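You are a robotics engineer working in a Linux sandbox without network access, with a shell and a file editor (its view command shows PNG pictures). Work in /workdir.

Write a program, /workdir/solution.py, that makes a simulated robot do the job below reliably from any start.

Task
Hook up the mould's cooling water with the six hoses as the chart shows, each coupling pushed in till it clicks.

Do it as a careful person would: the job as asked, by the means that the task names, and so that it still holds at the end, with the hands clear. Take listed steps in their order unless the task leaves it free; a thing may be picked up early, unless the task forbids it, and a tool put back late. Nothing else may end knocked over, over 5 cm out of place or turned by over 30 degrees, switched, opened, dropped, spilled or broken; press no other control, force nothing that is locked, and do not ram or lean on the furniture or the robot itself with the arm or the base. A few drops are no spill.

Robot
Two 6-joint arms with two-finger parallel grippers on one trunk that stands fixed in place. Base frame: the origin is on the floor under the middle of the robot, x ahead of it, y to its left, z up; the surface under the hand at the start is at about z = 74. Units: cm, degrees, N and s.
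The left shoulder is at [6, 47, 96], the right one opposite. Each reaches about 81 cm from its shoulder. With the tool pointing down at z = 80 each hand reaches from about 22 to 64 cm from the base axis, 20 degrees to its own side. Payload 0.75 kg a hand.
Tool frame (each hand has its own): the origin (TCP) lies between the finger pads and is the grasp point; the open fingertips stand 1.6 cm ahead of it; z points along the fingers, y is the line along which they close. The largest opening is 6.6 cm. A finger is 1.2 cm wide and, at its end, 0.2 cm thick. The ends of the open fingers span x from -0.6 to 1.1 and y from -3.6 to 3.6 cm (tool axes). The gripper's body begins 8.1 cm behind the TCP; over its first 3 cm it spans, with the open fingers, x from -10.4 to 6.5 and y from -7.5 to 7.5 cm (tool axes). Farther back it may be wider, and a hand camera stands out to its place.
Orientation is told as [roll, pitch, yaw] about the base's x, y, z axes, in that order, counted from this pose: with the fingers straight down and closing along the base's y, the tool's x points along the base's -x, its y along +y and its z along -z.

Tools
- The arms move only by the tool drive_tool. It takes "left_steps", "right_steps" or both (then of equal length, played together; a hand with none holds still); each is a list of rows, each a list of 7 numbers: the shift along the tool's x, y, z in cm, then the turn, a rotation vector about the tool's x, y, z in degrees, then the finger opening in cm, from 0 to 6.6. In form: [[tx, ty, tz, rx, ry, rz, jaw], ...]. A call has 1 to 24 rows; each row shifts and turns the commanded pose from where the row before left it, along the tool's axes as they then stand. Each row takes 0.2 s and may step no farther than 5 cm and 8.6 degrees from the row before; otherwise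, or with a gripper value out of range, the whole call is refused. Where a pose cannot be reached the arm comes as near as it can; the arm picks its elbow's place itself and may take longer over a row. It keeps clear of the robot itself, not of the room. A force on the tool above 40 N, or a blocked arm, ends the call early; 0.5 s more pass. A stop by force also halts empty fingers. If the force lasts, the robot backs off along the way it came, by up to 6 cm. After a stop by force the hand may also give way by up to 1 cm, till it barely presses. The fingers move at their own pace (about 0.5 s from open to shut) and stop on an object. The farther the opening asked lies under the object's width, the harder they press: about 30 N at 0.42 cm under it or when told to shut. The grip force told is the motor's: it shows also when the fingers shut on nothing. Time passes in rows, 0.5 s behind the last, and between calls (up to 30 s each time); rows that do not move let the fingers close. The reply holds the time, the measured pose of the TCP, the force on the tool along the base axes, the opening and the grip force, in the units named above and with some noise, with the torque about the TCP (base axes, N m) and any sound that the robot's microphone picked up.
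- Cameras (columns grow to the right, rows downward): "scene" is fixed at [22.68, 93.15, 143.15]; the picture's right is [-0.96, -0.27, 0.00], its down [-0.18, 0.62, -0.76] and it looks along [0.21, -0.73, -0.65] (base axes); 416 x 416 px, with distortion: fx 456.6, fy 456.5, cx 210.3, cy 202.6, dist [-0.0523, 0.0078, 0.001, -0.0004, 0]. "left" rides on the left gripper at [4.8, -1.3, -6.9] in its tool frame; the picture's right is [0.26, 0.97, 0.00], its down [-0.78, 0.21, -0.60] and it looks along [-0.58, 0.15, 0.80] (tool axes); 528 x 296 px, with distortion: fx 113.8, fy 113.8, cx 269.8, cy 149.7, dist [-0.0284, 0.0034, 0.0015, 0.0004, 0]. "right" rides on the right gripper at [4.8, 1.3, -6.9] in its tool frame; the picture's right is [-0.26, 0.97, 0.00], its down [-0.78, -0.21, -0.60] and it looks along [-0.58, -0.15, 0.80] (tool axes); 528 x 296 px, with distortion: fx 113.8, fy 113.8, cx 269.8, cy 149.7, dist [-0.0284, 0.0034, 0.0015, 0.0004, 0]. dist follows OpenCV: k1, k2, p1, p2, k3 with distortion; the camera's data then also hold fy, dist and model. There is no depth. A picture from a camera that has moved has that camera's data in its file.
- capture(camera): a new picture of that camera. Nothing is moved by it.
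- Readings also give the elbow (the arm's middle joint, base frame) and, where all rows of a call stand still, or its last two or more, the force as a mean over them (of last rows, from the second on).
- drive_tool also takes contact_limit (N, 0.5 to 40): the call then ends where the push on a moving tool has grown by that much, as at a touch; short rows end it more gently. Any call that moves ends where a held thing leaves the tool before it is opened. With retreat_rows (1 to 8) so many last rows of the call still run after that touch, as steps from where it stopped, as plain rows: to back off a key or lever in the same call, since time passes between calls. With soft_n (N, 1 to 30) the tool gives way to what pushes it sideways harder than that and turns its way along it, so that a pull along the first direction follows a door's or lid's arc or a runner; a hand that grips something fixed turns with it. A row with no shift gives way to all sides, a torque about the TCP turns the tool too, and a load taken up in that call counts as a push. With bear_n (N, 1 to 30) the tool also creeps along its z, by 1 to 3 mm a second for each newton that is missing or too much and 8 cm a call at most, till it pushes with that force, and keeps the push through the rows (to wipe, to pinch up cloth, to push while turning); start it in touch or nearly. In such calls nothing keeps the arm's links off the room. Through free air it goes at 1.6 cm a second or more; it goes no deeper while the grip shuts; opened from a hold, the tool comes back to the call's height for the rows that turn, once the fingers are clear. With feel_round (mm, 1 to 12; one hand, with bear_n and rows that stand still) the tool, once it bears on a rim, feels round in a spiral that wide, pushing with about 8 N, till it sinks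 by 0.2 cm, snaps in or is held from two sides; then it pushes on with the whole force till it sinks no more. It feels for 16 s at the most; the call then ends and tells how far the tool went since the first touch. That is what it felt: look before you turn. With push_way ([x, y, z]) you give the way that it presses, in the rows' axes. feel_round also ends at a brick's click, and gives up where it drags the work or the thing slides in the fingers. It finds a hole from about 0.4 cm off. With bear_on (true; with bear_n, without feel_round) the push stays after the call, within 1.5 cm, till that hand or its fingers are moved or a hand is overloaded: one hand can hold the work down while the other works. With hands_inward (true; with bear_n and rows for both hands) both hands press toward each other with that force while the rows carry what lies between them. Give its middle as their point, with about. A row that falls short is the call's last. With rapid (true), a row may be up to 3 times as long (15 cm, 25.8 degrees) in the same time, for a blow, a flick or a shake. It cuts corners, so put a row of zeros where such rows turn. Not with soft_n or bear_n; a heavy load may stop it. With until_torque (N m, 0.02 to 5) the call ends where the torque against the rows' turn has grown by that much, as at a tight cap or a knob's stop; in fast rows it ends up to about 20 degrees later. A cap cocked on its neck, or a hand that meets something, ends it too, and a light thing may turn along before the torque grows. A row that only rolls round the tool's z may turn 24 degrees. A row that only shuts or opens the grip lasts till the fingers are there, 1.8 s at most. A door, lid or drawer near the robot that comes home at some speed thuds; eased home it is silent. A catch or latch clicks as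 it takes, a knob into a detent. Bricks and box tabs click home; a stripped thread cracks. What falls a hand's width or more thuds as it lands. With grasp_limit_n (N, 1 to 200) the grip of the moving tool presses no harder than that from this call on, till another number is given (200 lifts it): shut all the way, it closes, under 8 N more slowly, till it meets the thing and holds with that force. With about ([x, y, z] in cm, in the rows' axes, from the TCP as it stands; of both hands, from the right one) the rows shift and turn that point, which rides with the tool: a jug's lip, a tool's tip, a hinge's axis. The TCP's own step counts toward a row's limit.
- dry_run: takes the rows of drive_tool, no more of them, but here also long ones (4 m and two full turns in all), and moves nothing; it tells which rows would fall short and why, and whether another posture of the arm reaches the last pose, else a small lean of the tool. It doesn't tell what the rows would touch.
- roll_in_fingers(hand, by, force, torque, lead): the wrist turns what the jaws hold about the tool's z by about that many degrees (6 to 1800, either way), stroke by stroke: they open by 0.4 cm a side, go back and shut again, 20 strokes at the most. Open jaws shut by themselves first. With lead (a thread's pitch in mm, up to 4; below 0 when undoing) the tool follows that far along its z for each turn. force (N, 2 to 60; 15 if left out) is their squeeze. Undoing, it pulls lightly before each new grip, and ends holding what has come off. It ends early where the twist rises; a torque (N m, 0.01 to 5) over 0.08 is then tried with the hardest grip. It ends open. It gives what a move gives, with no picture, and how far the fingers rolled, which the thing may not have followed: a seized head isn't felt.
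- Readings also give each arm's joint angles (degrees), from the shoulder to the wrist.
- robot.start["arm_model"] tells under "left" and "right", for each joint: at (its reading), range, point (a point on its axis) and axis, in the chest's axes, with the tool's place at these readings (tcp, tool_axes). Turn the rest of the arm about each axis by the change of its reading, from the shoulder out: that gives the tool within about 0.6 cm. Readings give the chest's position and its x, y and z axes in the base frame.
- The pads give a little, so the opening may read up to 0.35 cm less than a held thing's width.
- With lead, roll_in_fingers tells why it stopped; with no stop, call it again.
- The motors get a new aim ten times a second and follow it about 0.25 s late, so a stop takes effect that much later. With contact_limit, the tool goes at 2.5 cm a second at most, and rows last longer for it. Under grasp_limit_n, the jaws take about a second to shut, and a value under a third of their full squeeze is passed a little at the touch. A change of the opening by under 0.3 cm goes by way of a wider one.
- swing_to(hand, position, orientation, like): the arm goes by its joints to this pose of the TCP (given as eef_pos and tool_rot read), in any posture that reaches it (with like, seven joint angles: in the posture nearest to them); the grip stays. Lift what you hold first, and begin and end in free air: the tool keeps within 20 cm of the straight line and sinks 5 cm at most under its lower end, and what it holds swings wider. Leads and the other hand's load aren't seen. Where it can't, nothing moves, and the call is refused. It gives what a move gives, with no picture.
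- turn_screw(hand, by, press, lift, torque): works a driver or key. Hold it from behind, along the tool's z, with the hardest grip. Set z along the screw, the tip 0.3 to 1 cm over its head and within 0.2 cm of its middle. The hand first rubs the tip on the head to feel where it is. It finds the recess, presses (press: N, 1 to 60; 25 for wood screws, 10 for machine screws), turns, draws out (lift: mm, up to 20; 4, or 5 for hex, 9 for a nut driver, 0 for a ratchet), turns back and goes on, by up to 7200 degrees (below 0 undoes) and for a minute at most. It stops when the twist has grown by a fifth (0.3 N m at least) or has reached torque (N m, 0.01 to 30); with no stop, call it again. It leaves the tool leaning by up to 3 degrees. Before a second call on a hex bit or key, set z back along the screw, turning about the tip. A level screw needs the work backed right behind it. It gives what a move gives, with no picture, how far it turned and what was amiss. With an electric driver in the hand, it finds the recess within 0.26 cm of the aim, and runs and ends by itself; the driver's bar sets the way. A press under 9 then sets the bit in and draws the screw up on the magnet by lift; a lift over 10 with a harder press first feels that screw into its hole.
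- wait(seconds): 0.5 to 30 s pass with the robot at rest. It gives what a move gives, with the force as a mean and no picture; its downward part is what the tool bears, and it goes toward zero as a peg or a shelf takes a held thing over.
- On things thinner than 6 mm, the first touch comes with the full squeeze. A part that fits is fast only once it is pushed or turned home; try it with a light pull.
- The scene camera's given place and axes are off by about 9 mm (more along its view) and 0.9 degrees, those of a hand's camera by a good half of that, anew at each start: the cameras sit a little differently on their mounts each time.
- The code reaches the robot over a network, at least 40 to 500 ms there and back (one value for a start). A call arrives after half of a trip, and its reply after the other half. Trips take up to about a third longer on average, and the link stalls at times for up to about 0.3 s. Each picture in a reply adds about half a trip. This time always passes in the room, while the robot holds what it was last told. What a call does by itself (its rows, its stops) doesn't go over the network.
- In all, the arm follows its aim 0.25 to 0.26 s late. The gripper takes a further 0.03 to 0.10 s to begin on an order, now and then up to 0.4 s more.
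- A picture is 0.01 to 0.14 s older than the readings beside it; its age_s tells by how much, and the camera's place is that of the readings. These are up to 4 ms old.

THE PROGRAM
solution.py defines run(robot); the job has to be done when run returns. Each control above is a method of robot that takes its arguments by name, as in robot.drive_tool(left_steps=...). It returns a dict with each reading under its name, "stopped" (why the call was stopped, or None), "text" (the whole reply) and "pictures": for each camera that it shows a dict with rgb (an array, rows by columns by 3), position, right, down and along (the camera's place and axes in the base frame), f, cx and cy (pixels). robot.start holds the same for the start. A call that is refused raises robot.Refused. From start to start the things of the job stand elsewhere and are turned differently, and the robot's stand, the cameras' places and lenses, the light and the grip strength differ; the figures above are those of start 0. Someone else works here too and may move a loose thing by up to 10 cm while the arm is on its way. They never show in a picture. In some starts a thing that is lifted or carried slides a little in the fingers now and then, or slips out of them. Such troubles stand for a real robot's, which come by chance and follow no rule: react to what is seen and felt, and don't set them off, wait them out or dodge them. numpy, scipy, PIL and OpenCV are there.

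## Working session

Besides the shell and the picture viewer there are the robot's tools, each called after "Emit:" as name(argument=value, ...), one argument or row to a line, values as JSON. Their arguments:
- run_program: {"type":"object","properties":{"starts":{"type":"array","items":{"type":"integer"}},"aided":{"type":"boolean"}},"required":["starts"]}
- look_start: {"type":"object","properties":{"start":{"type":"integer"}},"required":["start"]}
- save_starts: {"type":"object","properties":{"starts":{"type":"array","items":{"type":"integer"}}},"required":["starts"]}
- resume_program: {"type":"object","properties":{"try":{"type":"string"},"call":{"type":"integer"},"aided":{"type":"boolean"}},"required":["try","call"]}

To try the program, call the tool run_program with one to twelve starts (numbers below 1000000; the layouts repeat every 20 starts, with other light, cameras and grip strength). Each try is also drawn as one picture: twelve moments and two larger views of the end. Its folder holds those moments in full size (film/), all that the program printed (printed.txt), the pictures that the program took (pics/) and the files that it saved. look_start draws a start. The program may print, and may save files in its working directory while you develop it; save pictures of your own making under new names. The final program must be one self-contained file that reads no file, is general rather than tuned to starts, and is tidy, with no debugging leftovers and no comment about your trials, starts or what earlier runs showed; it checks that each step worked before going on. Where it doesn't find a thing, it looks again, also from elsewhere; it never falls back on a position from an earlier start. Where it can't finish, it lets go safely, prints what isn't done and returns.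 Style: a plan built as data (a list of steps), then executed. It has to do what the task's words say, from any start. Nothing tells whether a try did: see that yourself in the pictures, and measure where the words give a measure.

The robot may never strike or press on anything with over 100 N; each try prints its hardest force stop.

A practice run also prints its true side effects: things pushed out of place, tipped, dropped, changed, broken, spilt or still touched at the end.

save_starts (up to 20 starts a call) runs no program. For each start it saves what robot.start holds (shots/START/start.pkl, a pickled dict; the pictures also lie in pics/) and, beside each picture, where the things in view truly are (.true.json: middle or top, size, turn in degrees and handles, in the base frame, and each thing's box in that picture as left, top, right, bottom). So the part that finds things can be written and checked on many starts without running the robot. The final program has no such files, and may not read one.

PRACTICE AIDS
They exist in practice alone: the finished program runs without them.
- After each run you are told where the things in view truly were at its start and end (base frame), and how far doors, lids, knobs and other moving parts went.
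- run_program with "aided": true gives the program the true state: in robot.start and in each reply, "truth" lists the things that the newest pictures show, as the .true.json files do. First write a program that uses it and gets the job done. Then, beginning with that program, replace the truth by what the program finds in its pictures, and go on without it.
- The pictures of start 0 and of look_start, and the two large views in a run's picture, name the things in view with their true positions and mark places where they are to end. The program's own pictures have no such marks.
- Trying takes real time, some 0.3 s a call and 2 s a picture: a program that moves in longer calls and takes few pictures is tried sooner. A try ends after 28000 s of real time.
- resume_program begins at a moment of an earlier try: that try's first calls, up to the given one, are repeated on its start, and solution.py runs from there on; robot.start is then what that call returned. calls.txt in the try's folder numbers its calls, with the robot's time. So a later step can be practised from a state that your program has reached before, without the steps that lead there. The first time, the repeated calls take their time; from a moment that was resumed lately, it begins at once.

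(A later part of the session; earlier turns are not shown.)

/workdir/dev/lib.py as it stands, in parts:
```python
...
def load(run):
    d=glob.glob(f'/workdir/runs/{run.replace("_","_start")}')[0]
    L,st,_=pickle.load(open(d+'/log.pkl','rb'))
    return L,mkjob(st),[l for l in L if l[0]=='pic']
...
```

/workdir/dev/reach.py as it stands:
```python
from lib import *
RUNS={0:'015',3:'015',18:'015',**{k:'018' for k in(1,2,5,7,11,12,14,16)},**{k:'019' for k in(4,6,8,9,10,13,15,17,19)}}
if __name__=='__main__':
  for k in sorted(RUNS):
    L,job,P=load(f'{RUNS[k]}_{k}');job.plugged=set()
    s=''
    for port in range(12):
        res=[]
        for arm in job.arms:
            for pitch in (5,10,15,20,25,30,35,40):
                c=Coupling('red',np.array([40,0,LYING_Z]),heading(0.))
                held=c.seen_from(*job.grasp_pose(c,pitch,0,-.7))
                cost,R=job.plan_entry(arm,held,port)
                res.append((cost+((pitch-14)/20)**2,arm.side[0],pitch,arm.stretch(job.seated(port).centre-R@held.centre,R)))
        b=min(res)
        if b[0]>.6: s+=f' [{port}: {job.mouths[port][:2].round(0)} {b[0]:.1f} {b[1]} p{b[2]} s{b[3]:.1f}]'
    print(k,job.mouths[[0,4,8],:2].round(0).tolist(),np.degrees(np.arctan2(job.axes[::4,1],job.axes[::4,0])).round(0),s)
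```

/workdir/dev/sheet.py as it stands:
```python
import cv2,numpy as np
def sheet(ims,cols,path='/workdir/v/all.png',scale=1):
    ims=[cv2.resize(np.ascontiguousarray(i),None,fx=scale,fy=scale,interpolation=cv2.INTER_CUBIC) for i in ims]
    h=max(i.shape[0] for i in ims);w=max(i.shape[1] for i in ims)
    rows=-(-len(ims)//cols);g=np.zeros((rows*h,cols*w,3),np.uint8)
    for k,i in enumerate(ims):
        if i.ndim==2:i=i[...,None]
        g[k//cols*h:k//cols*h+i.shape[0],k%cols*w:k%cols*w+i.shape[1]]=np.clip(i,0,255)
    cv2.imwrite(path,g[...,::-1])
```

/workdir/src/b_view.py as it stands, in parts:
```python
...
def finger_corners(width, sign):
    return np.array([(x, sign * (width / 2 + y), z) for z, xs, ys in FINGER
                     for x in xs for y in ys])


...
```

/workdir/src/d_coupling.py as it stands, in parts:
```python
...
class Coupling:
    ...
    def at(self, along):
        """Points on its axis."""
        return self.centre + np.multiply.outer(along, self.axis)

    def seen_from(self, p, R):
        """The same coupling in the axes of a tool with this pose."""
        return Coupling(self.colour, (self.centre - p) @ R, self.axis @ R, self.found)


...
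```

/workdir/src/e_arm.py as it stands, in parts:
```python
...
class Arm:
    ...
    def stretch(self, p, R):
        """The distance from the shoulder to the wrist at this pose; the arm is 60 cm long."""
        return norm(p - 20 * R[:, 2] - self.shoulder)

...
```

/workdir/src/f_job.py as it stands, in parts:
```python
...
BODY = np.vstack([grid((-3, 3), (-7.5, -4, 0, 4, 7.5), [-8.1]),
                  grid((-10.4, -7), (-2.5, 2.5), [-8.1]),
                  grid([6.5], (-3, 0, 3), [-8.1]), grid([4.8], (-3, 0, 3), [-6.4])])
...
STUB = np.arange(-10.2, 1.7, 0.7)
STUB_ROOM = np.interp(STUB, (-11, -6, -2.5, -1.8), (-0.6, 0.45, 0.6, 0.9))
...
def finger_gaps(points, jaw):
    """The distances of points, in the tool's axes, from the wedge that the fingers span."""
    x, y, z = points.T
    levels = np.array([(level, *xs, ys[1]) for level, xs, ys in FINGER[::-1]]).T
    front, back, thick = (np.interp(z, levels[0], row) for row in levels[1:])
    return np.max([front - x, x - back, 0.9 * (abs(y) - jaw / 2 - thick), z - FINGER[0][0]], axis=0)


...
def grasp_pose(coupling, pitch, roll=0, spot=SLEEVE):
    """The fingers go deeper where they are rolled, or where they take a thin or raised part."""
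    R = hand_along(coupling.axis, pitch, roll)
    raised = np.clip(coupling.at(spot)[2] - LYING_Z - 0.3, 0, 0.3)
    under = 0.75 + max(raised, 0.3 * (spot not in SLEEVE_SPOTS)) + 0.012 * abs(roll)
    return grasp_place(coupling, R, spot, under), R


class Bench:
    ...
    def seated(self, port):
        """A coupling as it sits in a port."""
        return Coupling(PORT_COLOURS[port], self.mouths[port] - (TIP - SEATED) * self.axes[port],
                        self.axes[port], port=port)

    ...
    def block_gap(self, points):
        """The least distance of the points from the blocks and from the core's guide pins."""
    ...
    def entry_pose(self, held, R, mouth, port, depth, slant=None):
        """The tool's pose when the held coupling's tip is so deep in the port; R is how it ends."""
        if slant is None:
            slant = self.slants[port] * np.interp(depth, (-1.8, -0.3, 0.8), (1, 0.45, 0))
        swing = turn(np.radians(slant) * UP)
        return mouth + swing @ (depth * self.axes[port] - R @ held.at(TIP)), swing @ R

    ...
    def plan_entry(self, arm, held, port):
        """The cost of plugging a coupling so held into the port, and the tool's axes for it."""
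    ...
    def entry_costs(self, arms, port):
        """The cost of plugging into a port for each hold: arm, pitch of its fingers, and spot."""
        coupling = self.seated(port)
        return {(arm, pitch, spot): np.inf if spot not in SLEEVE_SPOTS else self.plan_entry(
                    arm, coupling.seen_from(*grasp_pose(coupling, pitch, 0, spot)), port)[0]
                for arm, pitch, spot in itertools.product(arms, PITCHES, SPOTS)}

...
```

```bash
cd /workdir/dev; python3 sum.py 020_22 021_33 | cut -c1-150; cat show.py; python3 land.py 022_49 022_53 022_79 022_42 022_36 022_48 blue | cut -c1-200
```

```text
## 020_22
43 c24 p10 L0 >P l k2.1 p25 r-20
82 c41 p14 L0 >P r k0.1 p10 down[-0.03, 0.1, 0.36]
121 c59 p19 L1 >4 r k0.9 p30 r6 h28 h29 P25@1.4!
164 c88 p24 L1 >3 l k4.4 p25 r-28 h26 E2.59 h26 P23@1.4!
220 c123 p32 L3 >5 r k0.1 p15 h14 h14 P23@1.3!
261 c152 p37 L1 >2 r k2.8 p35 h34 h34 P19@1.1 RG1.1 P25@1.4 PULL -1.79 [ 9.8  6.6 -4. ] w1.1 TIP [60.08  3.23 77.14] y16 FAIL
320 c198 p46 L1 >2 r k5.2 p35 h34 E3.77 h33 P7@0.6 Xc216<stopped in row 1 (right hand): for> P14@0.8 RG1.1 P26@1.3 Xc232<stopped in row 1 (right hand)
382 c241 p53 L1 >2 r k5.5 p35 h34?0.60 E3.68 h34?0.63 P23@1.2! RESYNC [ 2.14  1.01 -2.67 -1.93  1.65  1.99] L 0
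## 021_33
57 c25 p10 L0 >P l k0.0 p15
90 c42 p15 L1 >4 l k10.3 p15 s0.10 down[0.31, -0.22, 0.69] h8 E2.59 h9 P27@1.1 RG1.12 P19@1.3!
152 c85 p21 L1 >3 l k0.1 p15 h17 h17 P23@1.1!
202 c115 p27 L1 >5 r k0.6 p20 h22 h23 P25@1.3!
258 c149 p33 L2 >2 l k1.2 p15 down[-0.05, -0.19, 0.37] h18 h16 P19@0.4 h15 h16 P23@1.2!
326 c192 p41 L1 >7 r k0.1 p15 h17 h17 P23@1.2!
369 c220 p46 L1 >8 r k1.4 p15 s-1.20 h19 E2.32 h20 P23@1.2!
428 c257 p55 L4 >6 l k0.9 p20 h-12,?0.18 E50.84 FAIL Xc270<stopped in row 5 (left hand): held>
462 c276 p61 L3 >6 l k2.0 p20 r12 h1,?0.61 E3.76 h2 P19@0.9 Xc298<stopped in row 1 (left hand): forc> P23@0.9 Xc299<stopped in row 2 (left hand): forc
535 c322 p68 L2 >9 l k14.7 p20 s-7.00 NO-near(p70) FAIL RESYNC [ 2.45  0.56 -2.32 -1.58  2.02  2.89]
561 c333 p72 L2 >9 l k15.0 p15 r6 s-4.00 NO-near(p74) FAIL
587 c344 p76 L2 >9 l k39.5 p-5 r6 s-1.20 FAIL
611 c353 p79 L1 >10 r k0.0 p15 h16 h16 P23@1.3!
654 c381 p84 L1 >11 r k2.3 p25 h23?0.63 h23?0.64 P23@1.2!
699 c410 p90 L1 >1 l k0.0 p15 h15?0.62 h16?0.62 P23@1.2!
740 c437 p95 L1 >0 l k0.5 p15 h18?0.60 h18?0.61 P23@1.4! EMPTY 9 EMPTY 9
810 c476 p104 L2 >9 l k15.7 p25 s-7.00 NO-near(p106) FAIL
837 c487 p108 L2 >9 l k19.9 p-5 s-1.20 Xc491<stopped in row 5 (left hand): forc> Xc495<stopped in row 2 (left hand): forc> down[0.58, -1.65, 5.97] w0.
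870 c501 p111 L1 >9 l k12.7 p10 r-6 s-2.65 Xc505<stopped in row 4 (left hand): forc> Xc507<stopped in row 5 (left hand): forc> Xc508<stopped in row 4 
901 c515 p114 L1 >9 l k12.8 p20 r-6 s-2.65 Xc519<stopped in row 4 (left hand): forc> NO-near(p116) FAIL EMPTY 9 EMPTY 10 EMPTY 9 EMPTY 10 L 0
from lib import *
# show.py run:pic[:k] ... draws found couplings
ims=[];cache={}
for a in sys.argv[1:]:
    w=a.split(':');run=w[0]
    if run not in cache: cache[run]=load(run)
    L,job,P=cache[run]
    for n in w[1].split(','):
        v=getview(job,P[int(n)])
        cs=find_couplings(v,w[2].split(',') if len(w)>2 else HOSE_LENGTH,v.tp+[6,0,0],24) if len(w)<3 or w[2] else []
        ims.append(draw(v,cs,k=2,box=(20,270,110,420),text=f'{run} p{n} {v.tag}'))
sheet(ims,2 if len(ims)<5 else 3,scale=.75)
022_49 blue 5>2 [-3.8 10.8 -0.1] y12 r0 face3.6 | 9>6 [-6.0 12.8 0.2] y29 r-2 nb9.5 face10.9
022_53 blue 5>2 [-16.1 -5.3 0.2] y11 r-2 face24.0
022_79 blue 5>2 [-4.0 10.8 -0.1] y11 r0 face4.5
022_42 blue 5>2 [-5.8 12.0 0.0] y25 r-12 face9.4 | 6>9 [-5.7 11.9 0.8] y21 r-10 face8.2
022_36 blue 5>2 [-6.3 13.2 0.0] y30 r-2 face5.3
022_48 blue 9>6 [-6.1 12.8 0.1] y28 r-6 face8.5 | 5>2 [-6.1 13.4 -0.2] y31 r1 face4.7
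```

```bash
cd /workdir/dev; python3 show.py 022_49:31 022_36:77 022_42:78,35 022_79:80,107
```

```text
(no output)
```

View /workdir/v/all.png

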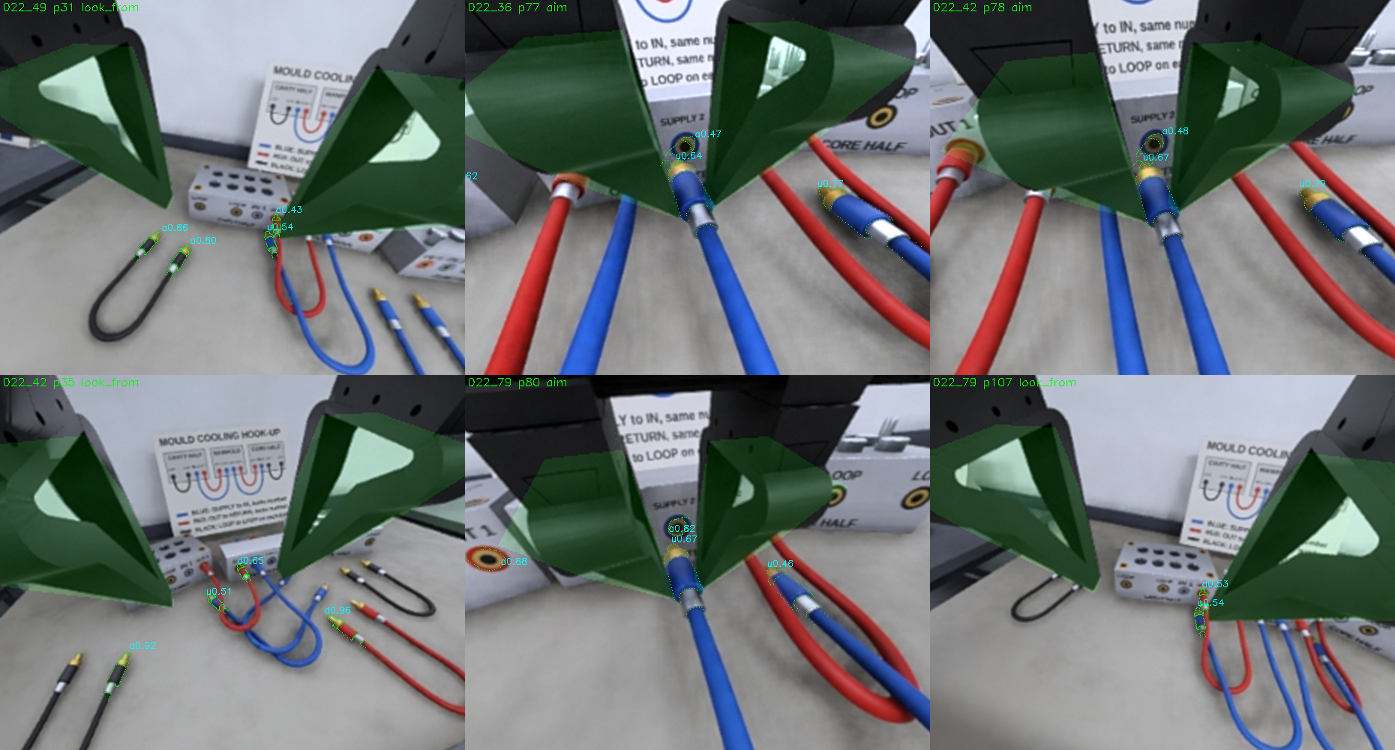

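```bash
cd /workdir/dev; grep -n "FINGER" -A4 ../src/b_view.py | head -40; cat > tight.py <<'E'
from reach import *
for k,port,pl in((19,8,{5,6,7,9}),(13,8,{5,6,7,9}),(2,3,{2,4,5,6})):
    L,job,P=load(f'{RUNS[k]}_{k}');b=job.bench;b.loose=[];b.plugged=pl
    h=b.entry_costs(job.arms,port);c=b.seated(port)
    print(k,'slant',b.slants[port])
    for hold in sorted(h,key=h.get)[:9]:
        arm,pitch,spot=hold;held=c.seen_from(*grasp_pose(c,pitch,0,spot));cost,R=b.plan_entry(arm,held,port)
        roll=np.degrees(np.arcsin(R[2,1]));s=f'  {arm.side[0]} p{pitch} s{spot} cost {cost:.1f} roll {roll:.0f}'
        for d,jaw in((-1.8,1.66),(-.3,1.66),(.5,1.66),(1.4,1.66),(1.4,2.2)):
            p,A=b.entry_pose(held,R,b.mouths[port],port,d)
            f=np.vstack([finger_corners(jaw,sg) for sg in(-1,1)]).reshape(2,4,4,3);f=p+np.linspace(f[:,:-1],f[:,1:],12).reshape(-1,3)@A.T
            nb=[-(STUB_ROOM-finger_gaps((b.seated(q).at(STUB)-p)@A,jaw)).max() for q in(port-1,port+1)]
            s+=f' | d{d} blk {b.block_gap(f):.2f} body {b.block_gap(p+BODY@A.T):.1f} nb {nb[0]:.1f} {nb[1]:.2f}'
        print(s,f'str {arm.stretch(p,A):.1f}')
E
python3 tight.py
```

```text
8:FINGER = [(1.6, (-0.05, 0.8), (0.03, 0.3)), (-1.0, (-0.95, 1.35), (0.27, 1.4)),
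9-          (-3.5, (-1.7, 1.9), (0.55, 2.8)), (-5.5, (-2.0, 2.2), (0.9, 3.6))]
10-# The finger's edges that a hand camera sees: two points on each and the way outward.
11:FINGER_EDGES = np.array([[(-0.15, 0.04, 1.2), (-1.33, 0.37, -2.0), (0, -1, 0)],
12-                         [(0.89, 0.53, 1.2), (1.3, 1.36, -0.8), (1, 1, 0)]])
13-
14-
15-class View:
--
77:    return np.array([(x, sign * (width / 2 + y), z) for z, xs, ys in FINGER
78-                     for x in xs for y in ys])
79-
80-
81-def edge_offsets(view, points, normals, tints, reach):
--
138:        for sign, (start, end, outward) in itertools.product((-1, 1), FINGER_EDGES):
139-            line = (np.linspace(start, end, 12) + [0, view.width / 2, 0]) * [1, sign, 1]
140-            across = unit(np.cross(line[-1] - line[0], line - eye))
141-            points.append(line)
142-            normals.append(across * np.sign(across @ (outward * [1, sign, 1]))[:, None])
19 slant 18
  r p10 s0.1 cost 9.9 roll 24 | d-1.8 blk 0.69 body 0.6 nb 2.2 -0.35 | d-0.3 blk -0.16 body 1.0 nb 2.4 0.12 | d0.5 blk -0.28 body 1.0 nb 3.5 0.33 | d1.4 blk -0.08 body 0.8 nb 4.4 0.35 | d1.4 blk -0.24 body 0.8 nb 4.4 0.11 str 45.6
  r p5 s-0.7 cost 10.4 roll 24 | d-1.8 blk 0.78 body 0.5 nb 2.2 -0.44 | d-0.3 blk -0.06 body 0.5 nb 1.6 0.16 | d0.5 blk -0.41 body 0.5 nb 2.7 0.39 | d1.4 blk -0.22 body 0.5 nb 3.7 0.44 | d1.4 blk -0.39 body 0.5 nb 3.7 0.20 str 46.3
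  r p10 s-0.7 cost 11.1 roll 24 | d-1.8 blk 0.82 body 1.0 nb 2.2 -0.46 | d-0.3 blk -0.08 body 1.0 nb 1.6 0.18 | d0.5 blk -0.53 body 1.0 nb 2.7 0.40 | d1.4 blk -0.35 body 1.0 nb 3.6 0.42 | d1.4 blk -0.50 body 1.0 nb 3.6 0.18 str 45.1
  r p5 s-1.2 cost 11.2 roll 24 | d-1.8 blk 0.71 body 0.5 nb 2.2 -0.43 | d-0.3 blk -0.08 body 0.5 nb 1.6 0.17 | d0.5 blk -0.53 body 0.5 nb 2.2 0.41 | d1.4 blk -0.38 body 0.5 nb 3.2 0.46 | d1.4 blk -0.55 body 0.5 nb 3.2 0.22 str 46.0
  r p10 s-1.2 cost 11.6 roll 24 | d-1.8 blk 0.75 body 1.0 nb 2.2 -0.43 | d-0.3 blk -0.09 body 1.0 nb 1.6 0.21 | d0.5 blk -0.51 body 1.0 nb 2.2 0.44 | d1.4 blk -0.50 body 1.0 nb 3.2 0.46 | d1.4 blk -0.66 body 1.0 nb 3.2 0.22 str 44.7
  r p15 s0.1 cost 12.0 roll 24 | d-1.8 blk 0.68 body 1.3 nb 2.3 -0.38 | d-0.3 blk -0.22 body 1.4 nb 2.4 0.12 | d0.5 blk -0.41 body 1.4 nb 3.4 0.31 | d1.4 blk -0.23 body 1.4 nb 4.3 0.30 | d1.4 blk -0.38 body 1.4 nb 4.3 0.05 str 44.5
  r p15 s-1.2 cost 12.6 roll 24 | d-1.8 blk 0.79 body 1.4 nb 2.2 -0.51 | d-0.3 blk -0.10 body 1.4 nb 1.6 0.19 | d0.5 blk -0.52 body 1.4 nb 2.2 0.46 | d1.4 blk -0.64 body 1.4 nb 3.1 0.47 | d1.4 blk -0.78 body 1.4 nb 3.1 0.22 str 43.5
  r p15 s-0.7 cost 12.8 roll 24 | d-1.8 blk 0.85 body 1.4 nb 2.2 -0.48 | d-0.3 blk -0.10 body 1.4 nb 1.7 0.13 | d0.5 blk -0.60 body 1.4 nb 2.7 0.41 | d1.4 blk -0.49 body 1.4 nb 3.6 0.40 | d1.4 blk -0.62 body 1.4 nb 3.6 0.16 str 43.9
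  r p20 s0.1 cost 13.1 roll 24 | d-1.8 blk 0.65 body 1.7 nb 2.3 -0.40 | d-0.3 blk -0.21 body 1.7 nb 2.4 0.08 | d0.5 blk -0.55 body 1.8 nb 3.3 0.29 | d1.4 blk -0.39 body 1.7 nb 4.1 0.25 | d1.4 blk -0.53 body 1.7 nb 4.1 0.01 str 43.4
13 slant 12
  r p10 s0.1 cost 3.9 roll 24 | d-1.8 blk 0.87 body 1.0 nb 2.1 -0.05 | d-0.3 blk 0.31 body 1.0 nb 1.9 0.25 | d0.5 blk -0.04 body 1.0 nb 2.6 0.36 | d1.4 blk 0.18 body 0.8 nb 3.5 0.35 | d1.4 blk 0.01 body 0.8 nb 3.5 0.11 str 51.2
  r p5 s-0.7 cost 4.9 roll 24 | d-1.8 blk 0.78 body 0.5 nb 2.0 -0.08 | d-0.3 blk 0.30 body 0.5 nb 1.8 0.28 | d0.5 blk 0.07 body 0.5 nb 1.7 0.42 | d1.4 blk 0.06 body 0.5 nb 2.7 0.44 | d1.4 blk -0.11 body 0.5 nb 2.7 0.20 str 51.6
  r p10 s-1.2 cost 4.9 roll 24 | d-1.8 blk 0.93 body 1.0 nb 2.0 -0.07 | d-0.3 blk 0.50 body 1.0 nb 1.6 0.34 | d0.5 blk 0.08 body 1.0 nb 1.6 0.48 | d1.4 blk -0.09 body 1.0 nb 2.3 0.46 | d1.4 blk -0.26 body 1.0 nb 2.3 0.22 str 50.5
  r p15 s0.1 cost 5.2 roll 24 | d-1.8 blk 0.91 body 1.4 nb 2.1 -0.08 | d-0.3 blk 0.28 body 1.4 nb 1.9 0.26 | d0.5 blk -0.07 body 1.4 nb 2.6 0.34 | d1.4 blk 0.02 body 1.4 nb 3.5 0.30 | d1.4 blk -0.14 body 1.4 nb 3.5 0.05 str 50.4
  r p15 s-1.2 cost 5.4 roll 24 | d-1.8 blk 1.27 body 1.4 nb 2.0 -0.21 | d-0.3 blk 0.54 body 1.4 nb 1.6 0.29 | d0.5 blk 0.07 body 1.4 nb 1.6 0.49 | d1.4 blk -0.07 body 1.4 nb 2.3 0.47 | d1.4 blk -0.23 body 1.4 nb 2.3 0.22 str 49.7
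  r p20 s-1.2 cost 5.4 roll 24 | d-1.8 blk 1.47 body 1.8 nb 2.0 -0.26 | d-0.3 blk 0.46 body 1.8 nb 1.7 0.23 | d0.5 blk 0.05 body 1.8 nb 1.5 0.42 | d1.4 blk -0.08 body 1.8 nb 2.3 0.47 | d1.4 blk -0.25 body 1.8 nb 2.3 0.23 str 49.1
  r p5 s-1.2 cost 5.6 roll 24 | d-1.8 blk 0.69 body 0.5 nb 2.0 -0.06 | d-0.3 blk 0.45 body 0.5 nb 1.6 0.30 | d0.5 blk 0.08 body 0.5 nb 1.6 0.44 | d1.4 blk -0.09 body 0.5 nb 2.2 0.46 | d1.4 blk -0.26 body 0.5 nb 2.2 0.22 str 51.4
  r p10 s-0.7 cost 5.7 roll 24 | d-1.8 blk 0.79 body 1.0 nb 2.0 -0.11 | d-0.3 blk 0.32 body 1.0 nb 1.8 0.31 | d0.5 blk 0.06 body 1.0 nb 1.8 0.43 | d1.4 blk -0.08 body 1.0 nb 2.8 0.42 | d1.4 blk -0.25 body 1.0 nb 2.8 0.18 str 50.7
  r p25 s-1.2 cost 5.8 roll 24 | d-1.8 blk 1.41 body 2.6 nb 2.0 -0.29 | d-0.3 blk 0.37 body 2.1 nb 1.7 0.18 | d0.5 blk 0.04 body 2.1 nb 1.5 0.34 | d1.4 blk -0.10 body 2.1 nb 2.3 0.39 | d1.4 blk -0.28 body 2.1 nb 2.3 0.15 str 48.6
2 slant 0
  r p35 s-1.2 cost 4.5 roll 6 | d-1.8 blk 0.86 body 4.4 nb 1.7 1.38 | d-0.3 blk -0.10 body 4.4 nb 1.4 1.41 | d0.5 blk -0.01 body 3.8 nb 1.4 1.56 | d1.4 blk 0.15 body 3.0 nb 1.4 1.69 | d1.4 blk 0.02 body 3.0 nb 1.2 1.44 str 58.7
  r p35 s-0.7 cost 7.7 roll 6 | d-1.8 blk 0.46 body 4.4 nb 1.6 1.32 | d-0.3 blk -0.06 body 4.1 nb 1.4 1.40 | d0.5 blk 0.15 body 3.3 nb 1.4 1.47 | d1.4 blk 0.12 body 2.5 nb 1.3 1.62 | d1.4 blk -0.08 body 2.5 nb 1.1 1.62 str 59.2
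  l p25 s-1.2 cost 11.4 roll -36 | d-1.8 blk 1.55 body 3.7 nb -0.0 2.32 | d-0.3 blk 1.79 body 3.7 nb -0.2 2.64 | d0.5 blk 1.81 body 3.7 nb -0.3 3.10 | d1.4 blk 1.96 body 3.5 nb -0.3 3.91 | d1.4 blk 1.76 body 3.5 nb -0.6 3.91 str 58.7
  l p20 s-1.2 cost 11.8 roll -36 | d-1.8 blk 1.53 body 3.4 nb -0.0 2.32 | d-0.3 blk 1.89 body 3.4 nb -0.2 2.64 | d0.5 blk 1.95 body 3.4 nb -0.2 2.91 | d1.4 blk 2.15 body 2.7 nb -0.3 3.75 | d1.4 blk 2.01 body 2.7 nb -0.5 3.75 str 59.1
  l p25 s-0.7 cost 12.5 roll -36 | d-1.8 blk 1.65 body 3.7 nb -0.1 2.48 | d-0.3 blk 1.82 body 3.7 nb -0.3 2.82 | d0.5 blk 1.85 body 3.7 nb -0.3 3.55 | d1.4 blk 1.59 body 3.0 nb -0.4 4.36 | d1.4 blk 1.59 body 3.0 nb -0.6 4.36 str 58.9
  r p30 s-1.2 cost 13.0 roll 12 | d-1.8 blk 0.60 body 3.7 nb 1.8 1.23 | d-0.3 blk -0.44 body 3.7 nb 1.7 1.23 | d0.5 blk -0.26 body 3.1 nb 1.6 1.38 | d1.4 blk -0.15 body 2.3 nb 1.6 1.49 | d1.4 blk -0.29 body 2.3 nb 1.4 1.25 str 59.4
  l p30 s-0.7 cost 13.1 roll -36 | d-1.8 blk 1.61 body 3.8 nb -0.2 2.48 | d-0.3 blk 1.71 body 3.8 nb -0.4 2.99 | d0.5 blk 1.71 body 3.8 nb -0.4 3.68 | d1.4 blk 1.54 body 3.8 nb -0.5 4.45 | d1.4 blk 1.54 body 3.8 nb -0.6 4.45 str 58.6
  r p35 s0.1 cost 13.1 roll 12 | d-1.8 blk -0.31 body 3.5 nb 1.5 0.97 | d-0.3 blk -0.29 body 3.2 nb 1.5 1.09 | d0.5 blk -0.14 body 2.4 nb 1.5 1.22 | d1.4 blk -0.36 body 1.6 nb 1.3 1.34 | d1.4 blk -0.55 body 1.6 nb 1.0 1.21 str 59.2
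  l p30 s-1.2 cost 13.3 roll -36 | d-1.8 blk 1.54 body 4.1 nb -0.1 2.32 | d-0.3 blk 1.71 body 3.8 nb -0.4 2.64 | d0.5 blk 1.71 body 3.8 nb -0.4 3.25 | d1.4 blk 1.72 body 3.8 nb -0.4 4.03 | d1.4 blk 1.53 body 3.8 nb -0.6 4.03 str 58.4
```

```bash
cd /workdir/dev; awk '{c=substr($2,2)+0; if((c>=97&&c<=150)||(c>=179&&c<=197)||(c>=218&&c<=240))print}' ../runs/022_start79/notes.txt | grep -v -E "doubt|choices|grasp|hover" | cut -c1-170 | sed 's/  */ /g'; python3 -c "
from lib import *
L,job,P=load('022_79');b=job.bench;print(b.mouths[7:10],b.axes[8])"; python3 show.py 022_79:34,35,43,44,52,53:
```

```text
191 c97 p31 === plug 8 d(50.32 -30.83 74.71 y-10 r-0 f0.66)
198 c101 p33 near d(50.20 -30.67 75.11 y-10 r-4 f0.87) TRUE u(50.60 -30.10 74.90 y-10 r-1 f1.00)
202 c103 p33 down [-0.05 0.09 -0.01] [-6. -2.1 5.1]
203 c104 p33 width 1.62 [1.8 1.2 0. ] 32.60
217 c108 p34 held [0.29 0. 1.19] [ 0.17 31.79] 0.82 d(50.01 -26.39 78.63 y-4 r-2 f1.00) TRUE u(50.20 -25.80 78.60 y-7 r-3 f1.00)
217 c108 p34 port [-0.04 0. 0.03] 1.00 [ 57.6 -28. 78.2]
217 c108 p34 entry 4.58 9.70
219 c110 p35 held [0.43 0. 1.04] [ 0.04 32.82] 0.76 d(51.29 -26.87 78.79 y-1 r-1 f1.00) TRUE u(51.60 -26.30 78.70 y-1 r-1 f1.00)
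219 c110 p35 port [-0.08 0. 0.01] 0.89 [ 57.6 -27.98 78.18]
221 c111 p35 lead [-1.76 -0.65 -0.18] [-7. -2.4 3.6] w1.66 TIP [ 56.08 -27.21 78. ] y-6 r0
223 c112 p35 lead [-1.21 -0.31 -0.05] [-7. -4.1 2.9] w1.66 TIP [ 56.74 -27.17 78.05] y-11 r-1
224 c113 p35 lead [-0.89 -0.16 -0.15] [-8.4 -3.4 1.9] w1.66 TIP [ 57.11 -27.23 77.95] y-14 r-1
226 c114 p35 lead [-0.55 -0.13 -0.08] [-7.6 -3.2 2.5] w1.66 TIP [ 57.4 -27.28 78.05] y-15 r-1
227 c115 p35 lead [-0.31 -0.05 -0.06] [-7.9 -4.4 2.8] w1.66 TIP [ 57.68 -27.33 78.1 ] y-16 r0
229 c116 p35 enter [-0.28 0.07 0.01] [-8.2 -3.1 1.9] w1.66 TIP [ 57.77 -27.28 78.2 ] y-17 r0
231 c117 p35 enter [ 0.23 0.01 -0.08] [-13.2 -6. 3.9] w1.66 TIP [ 58.22 -27.43 78.15] y-20 r1
232 c118 p35 push 7 [ 0.39 0.02 -0.07] [-3.5 1.4 1.6] False w1.66 TIP [ 58.35 -27.43 78.26] y-18 r3
232 c119 p35 push 14 [ 0.38 0.06 -0.06] [-17.9 -2.1 -4.5] False w1.66 TIP [ 58.38 -27.32 78.21] y-16 r4
233 c120 p35 push 19 [ 0.43 0.02 -0.05] [-14. 1.9 -6.6] False w1.66 TIP [ 58.38 -27.32 78.21] y-16 r4
237 c122 p36 held [0.37 0.03 1.04] [ 0.28 31.82] 0.76 d(50.10 -27.06 78.76 y-3 r1 f1.00) TRUE u(50.40 -26.50 78.60 y1 r1 f1.00)
237 c122 p36 port [-0.07 0. 0.04] 0.96 [ 57.67 -28. 78.19]
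237 c122 p36 entry 4.34 9.70
239 c124 p37 held [0.4 0.04 1.08] [ 0.51 32.18] 0.71 d(51.97 -26.93 79.02 y-1 r-0 f1.00) TRUE u(52.30 -26.30 78.90 y0 r1 f1.00)
239 c124 p37 port [0.01 0. 0.03] 0.72 [ 57.57 -27.95 78.21]
241 c125 p37 lead [-1.84 -0.62 -0.11] [ 1.1 -1.2 1.3] w1.66 TIP [ 55.78 -27.01 78.2 ] y-6 r0
243 c126 p37 lead [-1.14 -0.28 0.05] [-6.8 -3.9 1.8] w1.66 TIP [ 56.55 -27.02 78.35] y-10 r1
244 c127 p37 lead [-0.76 -0.07 0.05] [-6.6 -3.3 2.2] w1.66 TIP [ 57.03 -26.92 78.35] y-12 r1
246 c128 p37 lead [-0.53 -0.11 -0.05] [-7. -2.6 1.4] w1.66 TIP [ 57.21 -27.13 78.2 ] y-14 r0
248 c129 p37 lead [-0.37 -0.14 -0.03] [-6.4 -4.4 1.1] w1.66 TIP [ 57.28 -27.23 78.2 ] y-16 r0
249 c130 p37 enter [-0.22 -0.07 -0.02] [-8.6 -3.6 2.5] w1.66 TIP [ 57.47 -27.28 78.2 ] y-17 r0
251 c131 p37 enter [ 0.24 -0.03 -0.1 ] [-10.3 -4.8 4.9] w1.66 TIP [ 57.88 -27.42 78.2 ] y-22 r0
252 c132 p37 push 7 [ 0.38 0.03 -0.1 ] [-7. -0.4 2.4] False w1.66 TIP [ 58.12 -27.43 78.25] y-20 r1
253 c133 p37 push 14 [ 0.48 -0.03 -0.07] [-10.3 0.4 -6.9] False w1.66 TIP [ 58.15 -27.43 78.2 ] y-18 r2
254 c134 p37 push 19 [ 0.69 -0.05 -0.03] [-17.5 -2.1 -4.4] False w1.66 TIP [ 58.35 -27.53 78.15] y-18 r1
254 c135 p37 push 23 [ 0.71 -0.03 -0.01] [-24. -1.5 -2.8] False w1.66 TIP [ 58.37 -27.48 78.2 ] y-17 r2
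255 c136 p37 push 25 [ 0.77 -0.03 -0.02] [-20.9 -0.5 -6.9] False w1.66 TIP [ 58.37 -27.48 78.2 ] y-17 r2
256 c137 p37 push 26 [ 0.8 -0.01 -0.06] [-29.1 -2.7 5.4] False w1.66 TIP [ 58.47 -27.48 78.2 ] y-17 r2
257 c138 p37 push 26 [ 0.79 0.05 -0.07] [-31.2 -3. -0.1] False w1.66 TIP [ 58.47 -27.48 78.2 ] y-17 r2
258 c139 p37 push 27 [ 0.83 -0. -0.06] [-8.4 8.5 -9.2] False w1.66 TIP [ 58.47 -27.48 78.2 ] y-17 r2
264 c143 p38 hanging d(55.58 -27.00 78.35 y-26 r2 f1.00) d(55.19 -26.63 78.38 y-22 r11 f0.48) TRUE u(54.30 -25.90 78.60 y-4 r15 f1.00)
270 c146 p38 regrip [-3.1 -3.9 -0.1] [-1.32 1.53 -0.45] w0.8 TIP [ 56.06 -26.45 80.17] y-1 r23
271 c147 p38 push 7 [ 0.77 -0.31 -0.14] [-3.8 -0.9 -7.2] False w0.8 TIP [ 57.54 -25.88 78.51] y10 r6
272 c148 p38 push 14 [ 1.14 -0.2 0.14] [-18.7 -3.9 1.7] False w0.8 TIP [ 57.75 -26.82 78.51] y-10 r4
272 c149 p38 push 19 [ 1.28 -0.1 -0.01] [-28.2 -3.2 5.3] False w0.8 TIP [ 57.76 -26.72 78.51] y-8 r4
273 c150 p38 push 23 [ 1.34 -0.08 -0.28] [-30.4 -2.9 4. ] False w0.8 TIP [ 53.45 -23.65 78.57] y117 r7
313 c179 p40 === plug 8 d(50.67 -28.51 74.83 y7 r0 f0.72)
320 c183 p42 near d(50.75 -28.36 75.08 y6 r-1 f0.92) TRUE u(51.10 -27.80 74.90 y8 r1 f1.00)
323 c185 p42 down [0. 0.1 0.04] [-5.2 -2.5 3.9]
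324 c186 p42 width 1.67 [-0.7 -0.6 0.1] 32.90
329 c189 p43 held [0.47 0.01 1.11] [-0.16 29.13] 0.85 d(48.97 -28.27 80.12 y3 r8 f1.00) TRUE u(49.30 -27.70 80.00 y8 r8 f1.00)
329 c189 p43 port [-0.05 0. 0.23] 0.06 [ 57.73 -28.52 78.26]
329 c189 p43 entry 3.02 9.70
346 c193 p44 held [0.48 0.02 1.06] [-0.09 25.58] 0.90 d(42.82 -27.52 75.42 y44 r-17 f1.00) TRUE u(43.00 -26.90 75.30 y43 r-16 f1.00)
346 c193 p44 port [0. 0. 0.] 0.00 [ 57.45 -28.11 78.2 ]
348 c194 p44 EXTRA stopped in row 6 (right hand): the force on the tool passed its limit at 40 N (the readings are from after the stop); the commanded pose is now the mea
350 c195 p44 FAILED 8
392 c218 p51 down [-0.07 0.04 -0.04] [-6.5 -3. 4.8]
393 c219 p51 width 1.64 [0.6 0. 0.2] 33.20
397 c221 p52 held [0.39 0.03 1.12] [ 0.81 31.3 ] 0.77 d(49.86 -26.47 78.92 y-4 r-1 f1.00) TRUE u(50.30 -25.90 78.80 y-4 r0 f1.00)
397 c221 p52 port [-0.07 0. 0.03] 0.96 [ 57.64 -27.98 78.19]
397 c221 p52 entry 3.93 9.70
399 c223 p53 held [0.32 0.01 1.28] [ 1.03 30.66] 0.75 d(51.76 -26.83 78.61 y-1 r0 f1.00) TRUE u(52.00 -26.20 78.60 y-1 r1 f1.00)
399 c223 p53 port [-0.05 0. 0.03] 0.88 [ 57.6 -27.97 78.19]
402 c224 p53 lead [-1.75 -0.76 -0.26] [ 1.5 -0.5 1.8] w1.64 TIP [ 55.98 -27.27 77.95] y-7 r1
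403 c225 p53 lead [-1.19 -0.47 -0.12] [-7.9 -4.4 2.5] w1.64 TIP [ 56.64 -27.27 78.05] y-11 r1
405 c226 p53 lead [-0.84 -0.24 -0.14] [-8.1 -4.7 2.5] w1.64 TIP [ 57.01 -27.23 78.05] y-14 r1
406 c227 p53 lead [-0.6 -0.19 -0.09] [-8.5 -4.7 2.5] w1.64 TIP [ 57.28 -27.33 78.05] y-16 r1
408 c228 p53 lead [-0.4 -0.15 -0.08] [-8. -4.9 3.1] w1.64 TIP [ 57.47 -27.38 78.15] y-17 r1
409 c229 p53 enter [-0.19 0.07 0. ] [-7.9 -4.5 3. ] w1.64 TIP [ 57.77 -27.18 78.15] y-17 r1
411 c230 p53 enter [ 0.23 0.02 -0.01] [-15.9 -6.5 8.4] w1.64 TIP [ 58.06 -27.47 78.15] y-23 r1
412 c231 p53 push 7 [ 0.43 0. -0.01] [-9.4 -0.9 3.5] False w1.64 TIP [ 58.28 -27.52 78.25] y-22 r1
413 c232 p53 push 14 [ 0.65 -0.08 0.05] [-19.2 -1.3 1.2] False w1.64 TIP [ 58.46 -27.67 78.2 ] y-23 r0
414 c233 p53 push 19 [ 0.8 -0.04 0.05] [-26.7 -2.4 4.8] False w1.64 TIP [ 58.58 -27.72 78.25] y-22 r1
415 c234 p53 push 23 [ 1.16 -0.04 0.06] [-26.1 -0.6 1.9] True w1.64 TIP [ 58.88 -27.82 78.2 ] y-22 r0
415 c235 p53 push 23 [ 1.19 -0. 0.01] [-29.8 -2.7 6.7] True w1.64 TIP [ 58.86 -27.87 78.25] y-23 r1
418 c237 p53 released [-3.2 -1. -0.1] w2.57 TIP [ 58.9 -27.77 78.15] y-21 r1
422 c239 p53 RESYNC [ 30.05 -22.34 -6.02 -154.66 59.5 140.78]
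[[ 52.9  -22.06  78.2 ]
 [ 57.45 -28.11  78.2 ]
 [ 55.63 -31.89  78.2 ]] [ 0.9  -0.43  0.  ]
```

View /workdir/v/all.png

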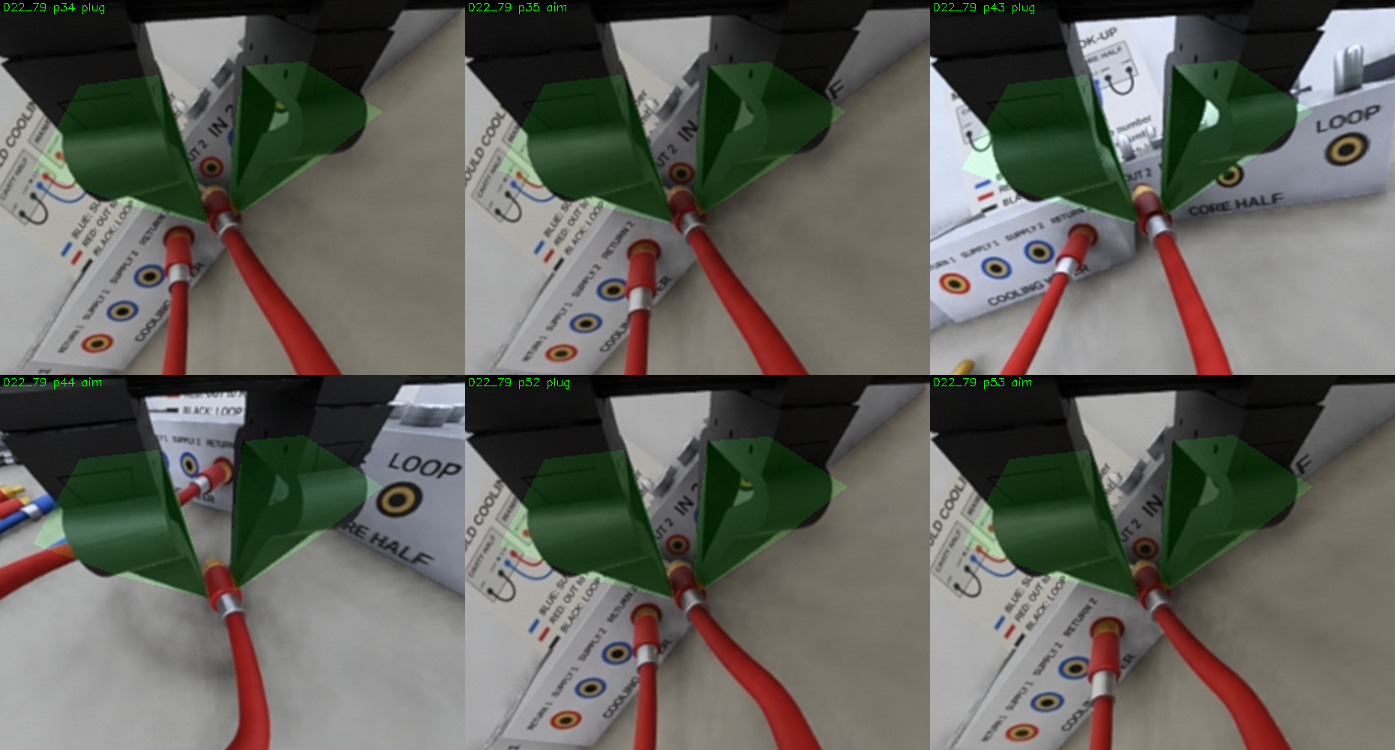

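```bash
cd /workdir/dev; cat trace.py; python3 - <<'E'
from lib import *
L,job,P=load('022_79');a=job.arms[1];print(np.degrees(a.limits).T)
c=0
for l in L:
    if l[0] in('move','pic'): c+=1
    if l[0]=='move' and (c in(107,117,119,139) or 185<=c<=195 or 234<=c<=241):
        print(c,l[6],'t%.0f'%l[5]['t'],'aim',np.degrees(l[2][-1]).round(),'q',np.degrees(l[4]).round(),len(l[2]))
E
```

```text
from lib import *
# trace.py run c0 c1 : couplings that moved, per call
run,c0,c1=sys.argv[1],int(sys.argv[2]),int(sys.argv[3])
L,job,P=load(run);n=0;old=None
for l in L:
    if l[0] in('move','pic'): n+=1
    if l[0]=='move' and c0<=n<=c1:
        arm=job.arms[l[1]=='right'];p,R=arm.pose(l[4]);T=[t for t in l[5].get('truth') or [] if t['name']=='hose coupling']
        C=[np.array(t['centre']) for t in T]
        s=' '.join(f"{c} y{(t['yaw']+270)%360-180:.0f} r{t.get('tilt',90)-90:.0f}" for c,t in zip(C,T) if old is not None and len(old) and norm(np.array(old)-c).min()>.25)
        print(n,l[6],l[1][0],p.round(1),len(l[2]),s);old=C
[[-175. -104.    2. -175. -105. -175.]
 [ 175.   70.  178.  175.  126.  175.]]
107 move t217 aim [ 16.  30. 122. 130.  27. -92.] q [ 16.  30. 122. 129.  26. -90.] 57
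117 move t231 aim [  21.   34.  115.  175.   19. -117.] q [  21.   34.  115.  173.   19. -116.] 5
119 press t232 aim [  21.   33.  115.  177.   22. -123.] q [  21.   34.  116.  175.   21. -121.] 1
139 press t258 aim [  19.   31.  115.  178.   21. -124.] q [  21.   34.  115.  175.   19. -121.] 1
185 move t323 aim [ 27.  34. 111. -56.  11.  74.] q [ 27.  33. 111. -54.  12.  72.] 6
186 grip t324 aim [ 27.  33. 111. -56.  12.  73.] q [ 27.  33. 111. -55.  11.  73.] 1
187 move t327 aim [  15.   30.  129. -176.   32. -100.] q [  26.   22.  122. -114.    3.  140.] 27
188 move t329 aim [  15.   30.  129. -176.   32. -100.] q [  25.   22.  122. -132.    4.  154.] 27
190 move t335 aim [ 12.  33. 118. 111.  30. -79.] q [ 39.  23. 125. -67.  24.  20.] 50
191 move t341 aim [ 12.  33. 118. 111.  30. -79.] q [ 41.  25. 126. -81.  24. -65.] 50
192 move t346 aim [ 12.  33. 118. 111.  30. -79.] q [ 28.  29. 111.   2.  31. -20.] 50
194 move t348 aim [ 23.  37. 101. 111.  37. -23.] q [ 33.  29. 114.   8.  30.   7.] 13
195 grip t350 aim [ 32.  30. 115.   6.  30.   7.] q [ 33.  29. 114.   7.  30.   6.] 1
234 press t415 aim [  19.   34.  113.  180.   19. -120.] q [  21.   34.  114.  175.   18. -117.] 1
235 press t415 aim [  20.   34.  113.  179.   18. -119.] q [  21.   34.  114.  175.   17. -117.] 1
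236 grip t417 aim [  21.   34.  114.  178.   18. -118.] q [  21.   34.  114.  174.   17. -116.] 1
237 grip t418 aim [  21.   34.  114.  177.   18. -118.] q [  21.   34.  114.  174.   17. -115.] 1
238 move t420 aim [  21.   16.  119.  165.    6. -105.] q [ 21.  18. 119. 159.   6. -99.] 6
239 move t422 aim [ 53.  -9. 115. -12.  61.  56.] q [ 23.  14. 121. 143.   2. -85.] 12
241 move t426 aim [-30. -35. 137.  10.  61. -35.] q [-31. -35. 137.  12.  61. -37.] 15
```

```bash
cd /workdir/dev; python3 - <<'E'
from lib import *
import os
for r in sorted(os.listdir('../runs')):
    if r[:3] not in('021','022'): continue
    L=pickle.load(open(f'../runs/{r}/log.pkl','rb'))[0];s=r;last=''
    for l in L:
        if l[0]=='note' and l[1].startswith('==='): last=l[1].split()[2];seen=False
        if l[0]=='move' and l[6] in('grip','press') and last and not seen:
            q=np.degrees(l[4])
            if q[4]<28 or abs(q[3])>100: s+=f' [{last} {l[6]} q3={q[3]:.0f} q4={q[4]:.0f}]';seen=True
    print(s)
E
python3 show.py 022_48:65,78,80:red 022_53:30,31,34:blue
```

```text
021_start20 [4 grip q3=-6 q4=17] [P grip q3=-4 q4=27] [6 grip q3=-94 q4=11] [10 grip q3=-18 q4=27]
021_start24 [4 grip q3=-18 q4=25] [7 grip q3=-10 q4=21] [8 press q3=-32 q4=26] [6 grip q3=-71 q4=23] [10 grip q3=-12 q4=15] [11 grip q3=-20 q4=18]
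021_start25 [P grip q3=-12 q4=26] [P grip q3=-18 q4=10] [10 grip q3=-19 q4=23] [11 press q3=-5 q4=23] [1 grip q3=-25 q4=25]
021_start28 [P grip q3=-5 q4=18] [6 grip q3=-27 q4=12] [9 grip q3=-24 q4=20] [9 grip q3=-50 q4=26] [P grip q3=-21 q4=28] [4 grip q3=-57 q4=21] [P grip q3=-45 q4=28] [11 grip q3=-23 q4=28] [9 grip q3=-71 q4=27]
021_start29 [6 grip q3=-18 q4=25] [5 grip q3=13 q4=19] [1 grip q3=-7 q4=18] [10 grip q3=-19 q4=19] [11 press q3=-18 q4=26]
021_start31 [P grip q3=-2 q4=21] [7 grip q3=-6 q4=20] [5 grip q3=-17 q4=25] [3 grip q3=-17 q4=25] [10 grip q3=39 q4=7] [11 grip q3=-8 q4=27] [10 grip q3=-8 q4=22]
021_start33 [7 grip q3=-25 q4=27] [8 press q3=-22 q4=13] [10 grip q3=-25 q4=18]
021_start35 [P grip q3=-17 q4=20] [4 grip q3=-3 q4=20] [P grip q3=-20 q4=22] [8 grip q3=-3 q4=28] [10 grip q3=36 q4=5] [11 grip q3=4 q4=26] [1 grip q3=-12 q4=10] [0 grip q3=-24 q4=28]
021_start37 [P grip q3=1 q4=23] [7 grip q3=-0 q4=27] [P grip q3=-9 q4=24] [4 grip q3=5 q4=21] [P grip q3=1 q4=18] [10 grip q3=-31 q4=21]
021_start59 [P grip q3=9 q4=20] [7 grip q3=-28 q4=23] [8 grip q3=-41 q4=22] [8 grip q3=-111 q4=22] [5 grip q3=-66 q4=20] [10 grip q3=-19 q4=14] [11 grip q3=-37 q4=25]
022_start21 [7 grip q3=-29 q4=28] [P grip q3=-20 q4=26] [3 grip q3=-22 q4=18] [0 grip q3=-20 q4=26] [10 grip q3=-29 q4=25] [11 grip q3=-26 q4=20]
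022_start32 [3 grip q3=-30 q4=26] [P grip q3=-23 q4=21] [7 grip q3=-6 q4=14] [8 press q3=-22 q4=26] [10 grip q3=-7 q4=17] [11 grip q3=-14 q4=19]
022_start36 [2 grip q3=-28 q4=26] [4 grip q3=-15 q4=21] [3 grip q3=-33 q4=27] [P grip q3=11 q4=17] [7 grip q3=-27 q4=24] [6 grip q3=4 q4=13] [10 grip q3=17 q4=13] [11 grip q3=-33 q4=26]
022_start42 [3 grip q3=-24 q4=26] [2 grip q3=-51 q4=23] [7 grip q3=-16 q4=24] [P grip q3=-5 q4=26] [10 grip q3=-4 q4=15] [11 grip q3=-21 q4=26] [1 grip q3=-24 q4=23] [2 grip q3=-19 q4=28] [2 grip q3=-8 q4=20] [2 grip q3=-12 q4=25] [2 grip q3=-7 q4=27]
022_start45 [P grip q3=-18 q4=12] [10 grip q3=-19 q4=24] [11 grip q3=-17 q4=20] [1 grip q3=-27 q4=26] [0 grip q3=-18 q4=22]
022_start48 [P grip q3=-3 q4=19] [9 grip q3=-3 q4=17] [P grip q3=-26 q4=20] [P grip q3=-25 q4=26] [5 grip q3=-79 q4=19] [4 grip q3=-61 q4=22] [4 grip q3=-61 q4=22] [4 grip q3=-63 q4=22] [4 grip q3=-61 q4=22] [11 grip q3=-24 q4=26]
022_start49 [P grip q3=14 q4=21] [5 grip q3=19 q4=9] [6 grip q3=-18 q4=25] [10 grip q3=-20 q4=19] [11 press q3=-21 q4=25] [1 grip q3=-6 q4=19]
022_start53 [P grip q3=-20 q4=21] [5 grip q3=-41 q4=17] [7 grip q3=-25 q4=27] [8 press q3=-5 q4=14] [10 grip q3=-26 q4=17]
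022_start54 [P grip q3=-4 q4=23] [P grip q3=-16 q4=27] [3 grip q3=-16 q4=25] [10 grip q3=-10 q4=26]
022_start79 [P grip q3=10 q4=27] [7 grip q3=-28 q4=23] [8 grip q3=-60 q4=20] [8 grip q3=-55 q4=11] [8 grip q3=14 q4=28] [8 grip q3=66 q4=23] [T grip q3=-5 q4=27] [6 grip q3=-20 q4=17] [6 grip q3=-22 q4=17] [6 grip q3=-21 q4=17] [6 grip q3=-21 q4=18] [3 grip q3=-18 q4=28] [10 grip q3=-20 q4=13] [11 grip q3=-36 q4=26]
```

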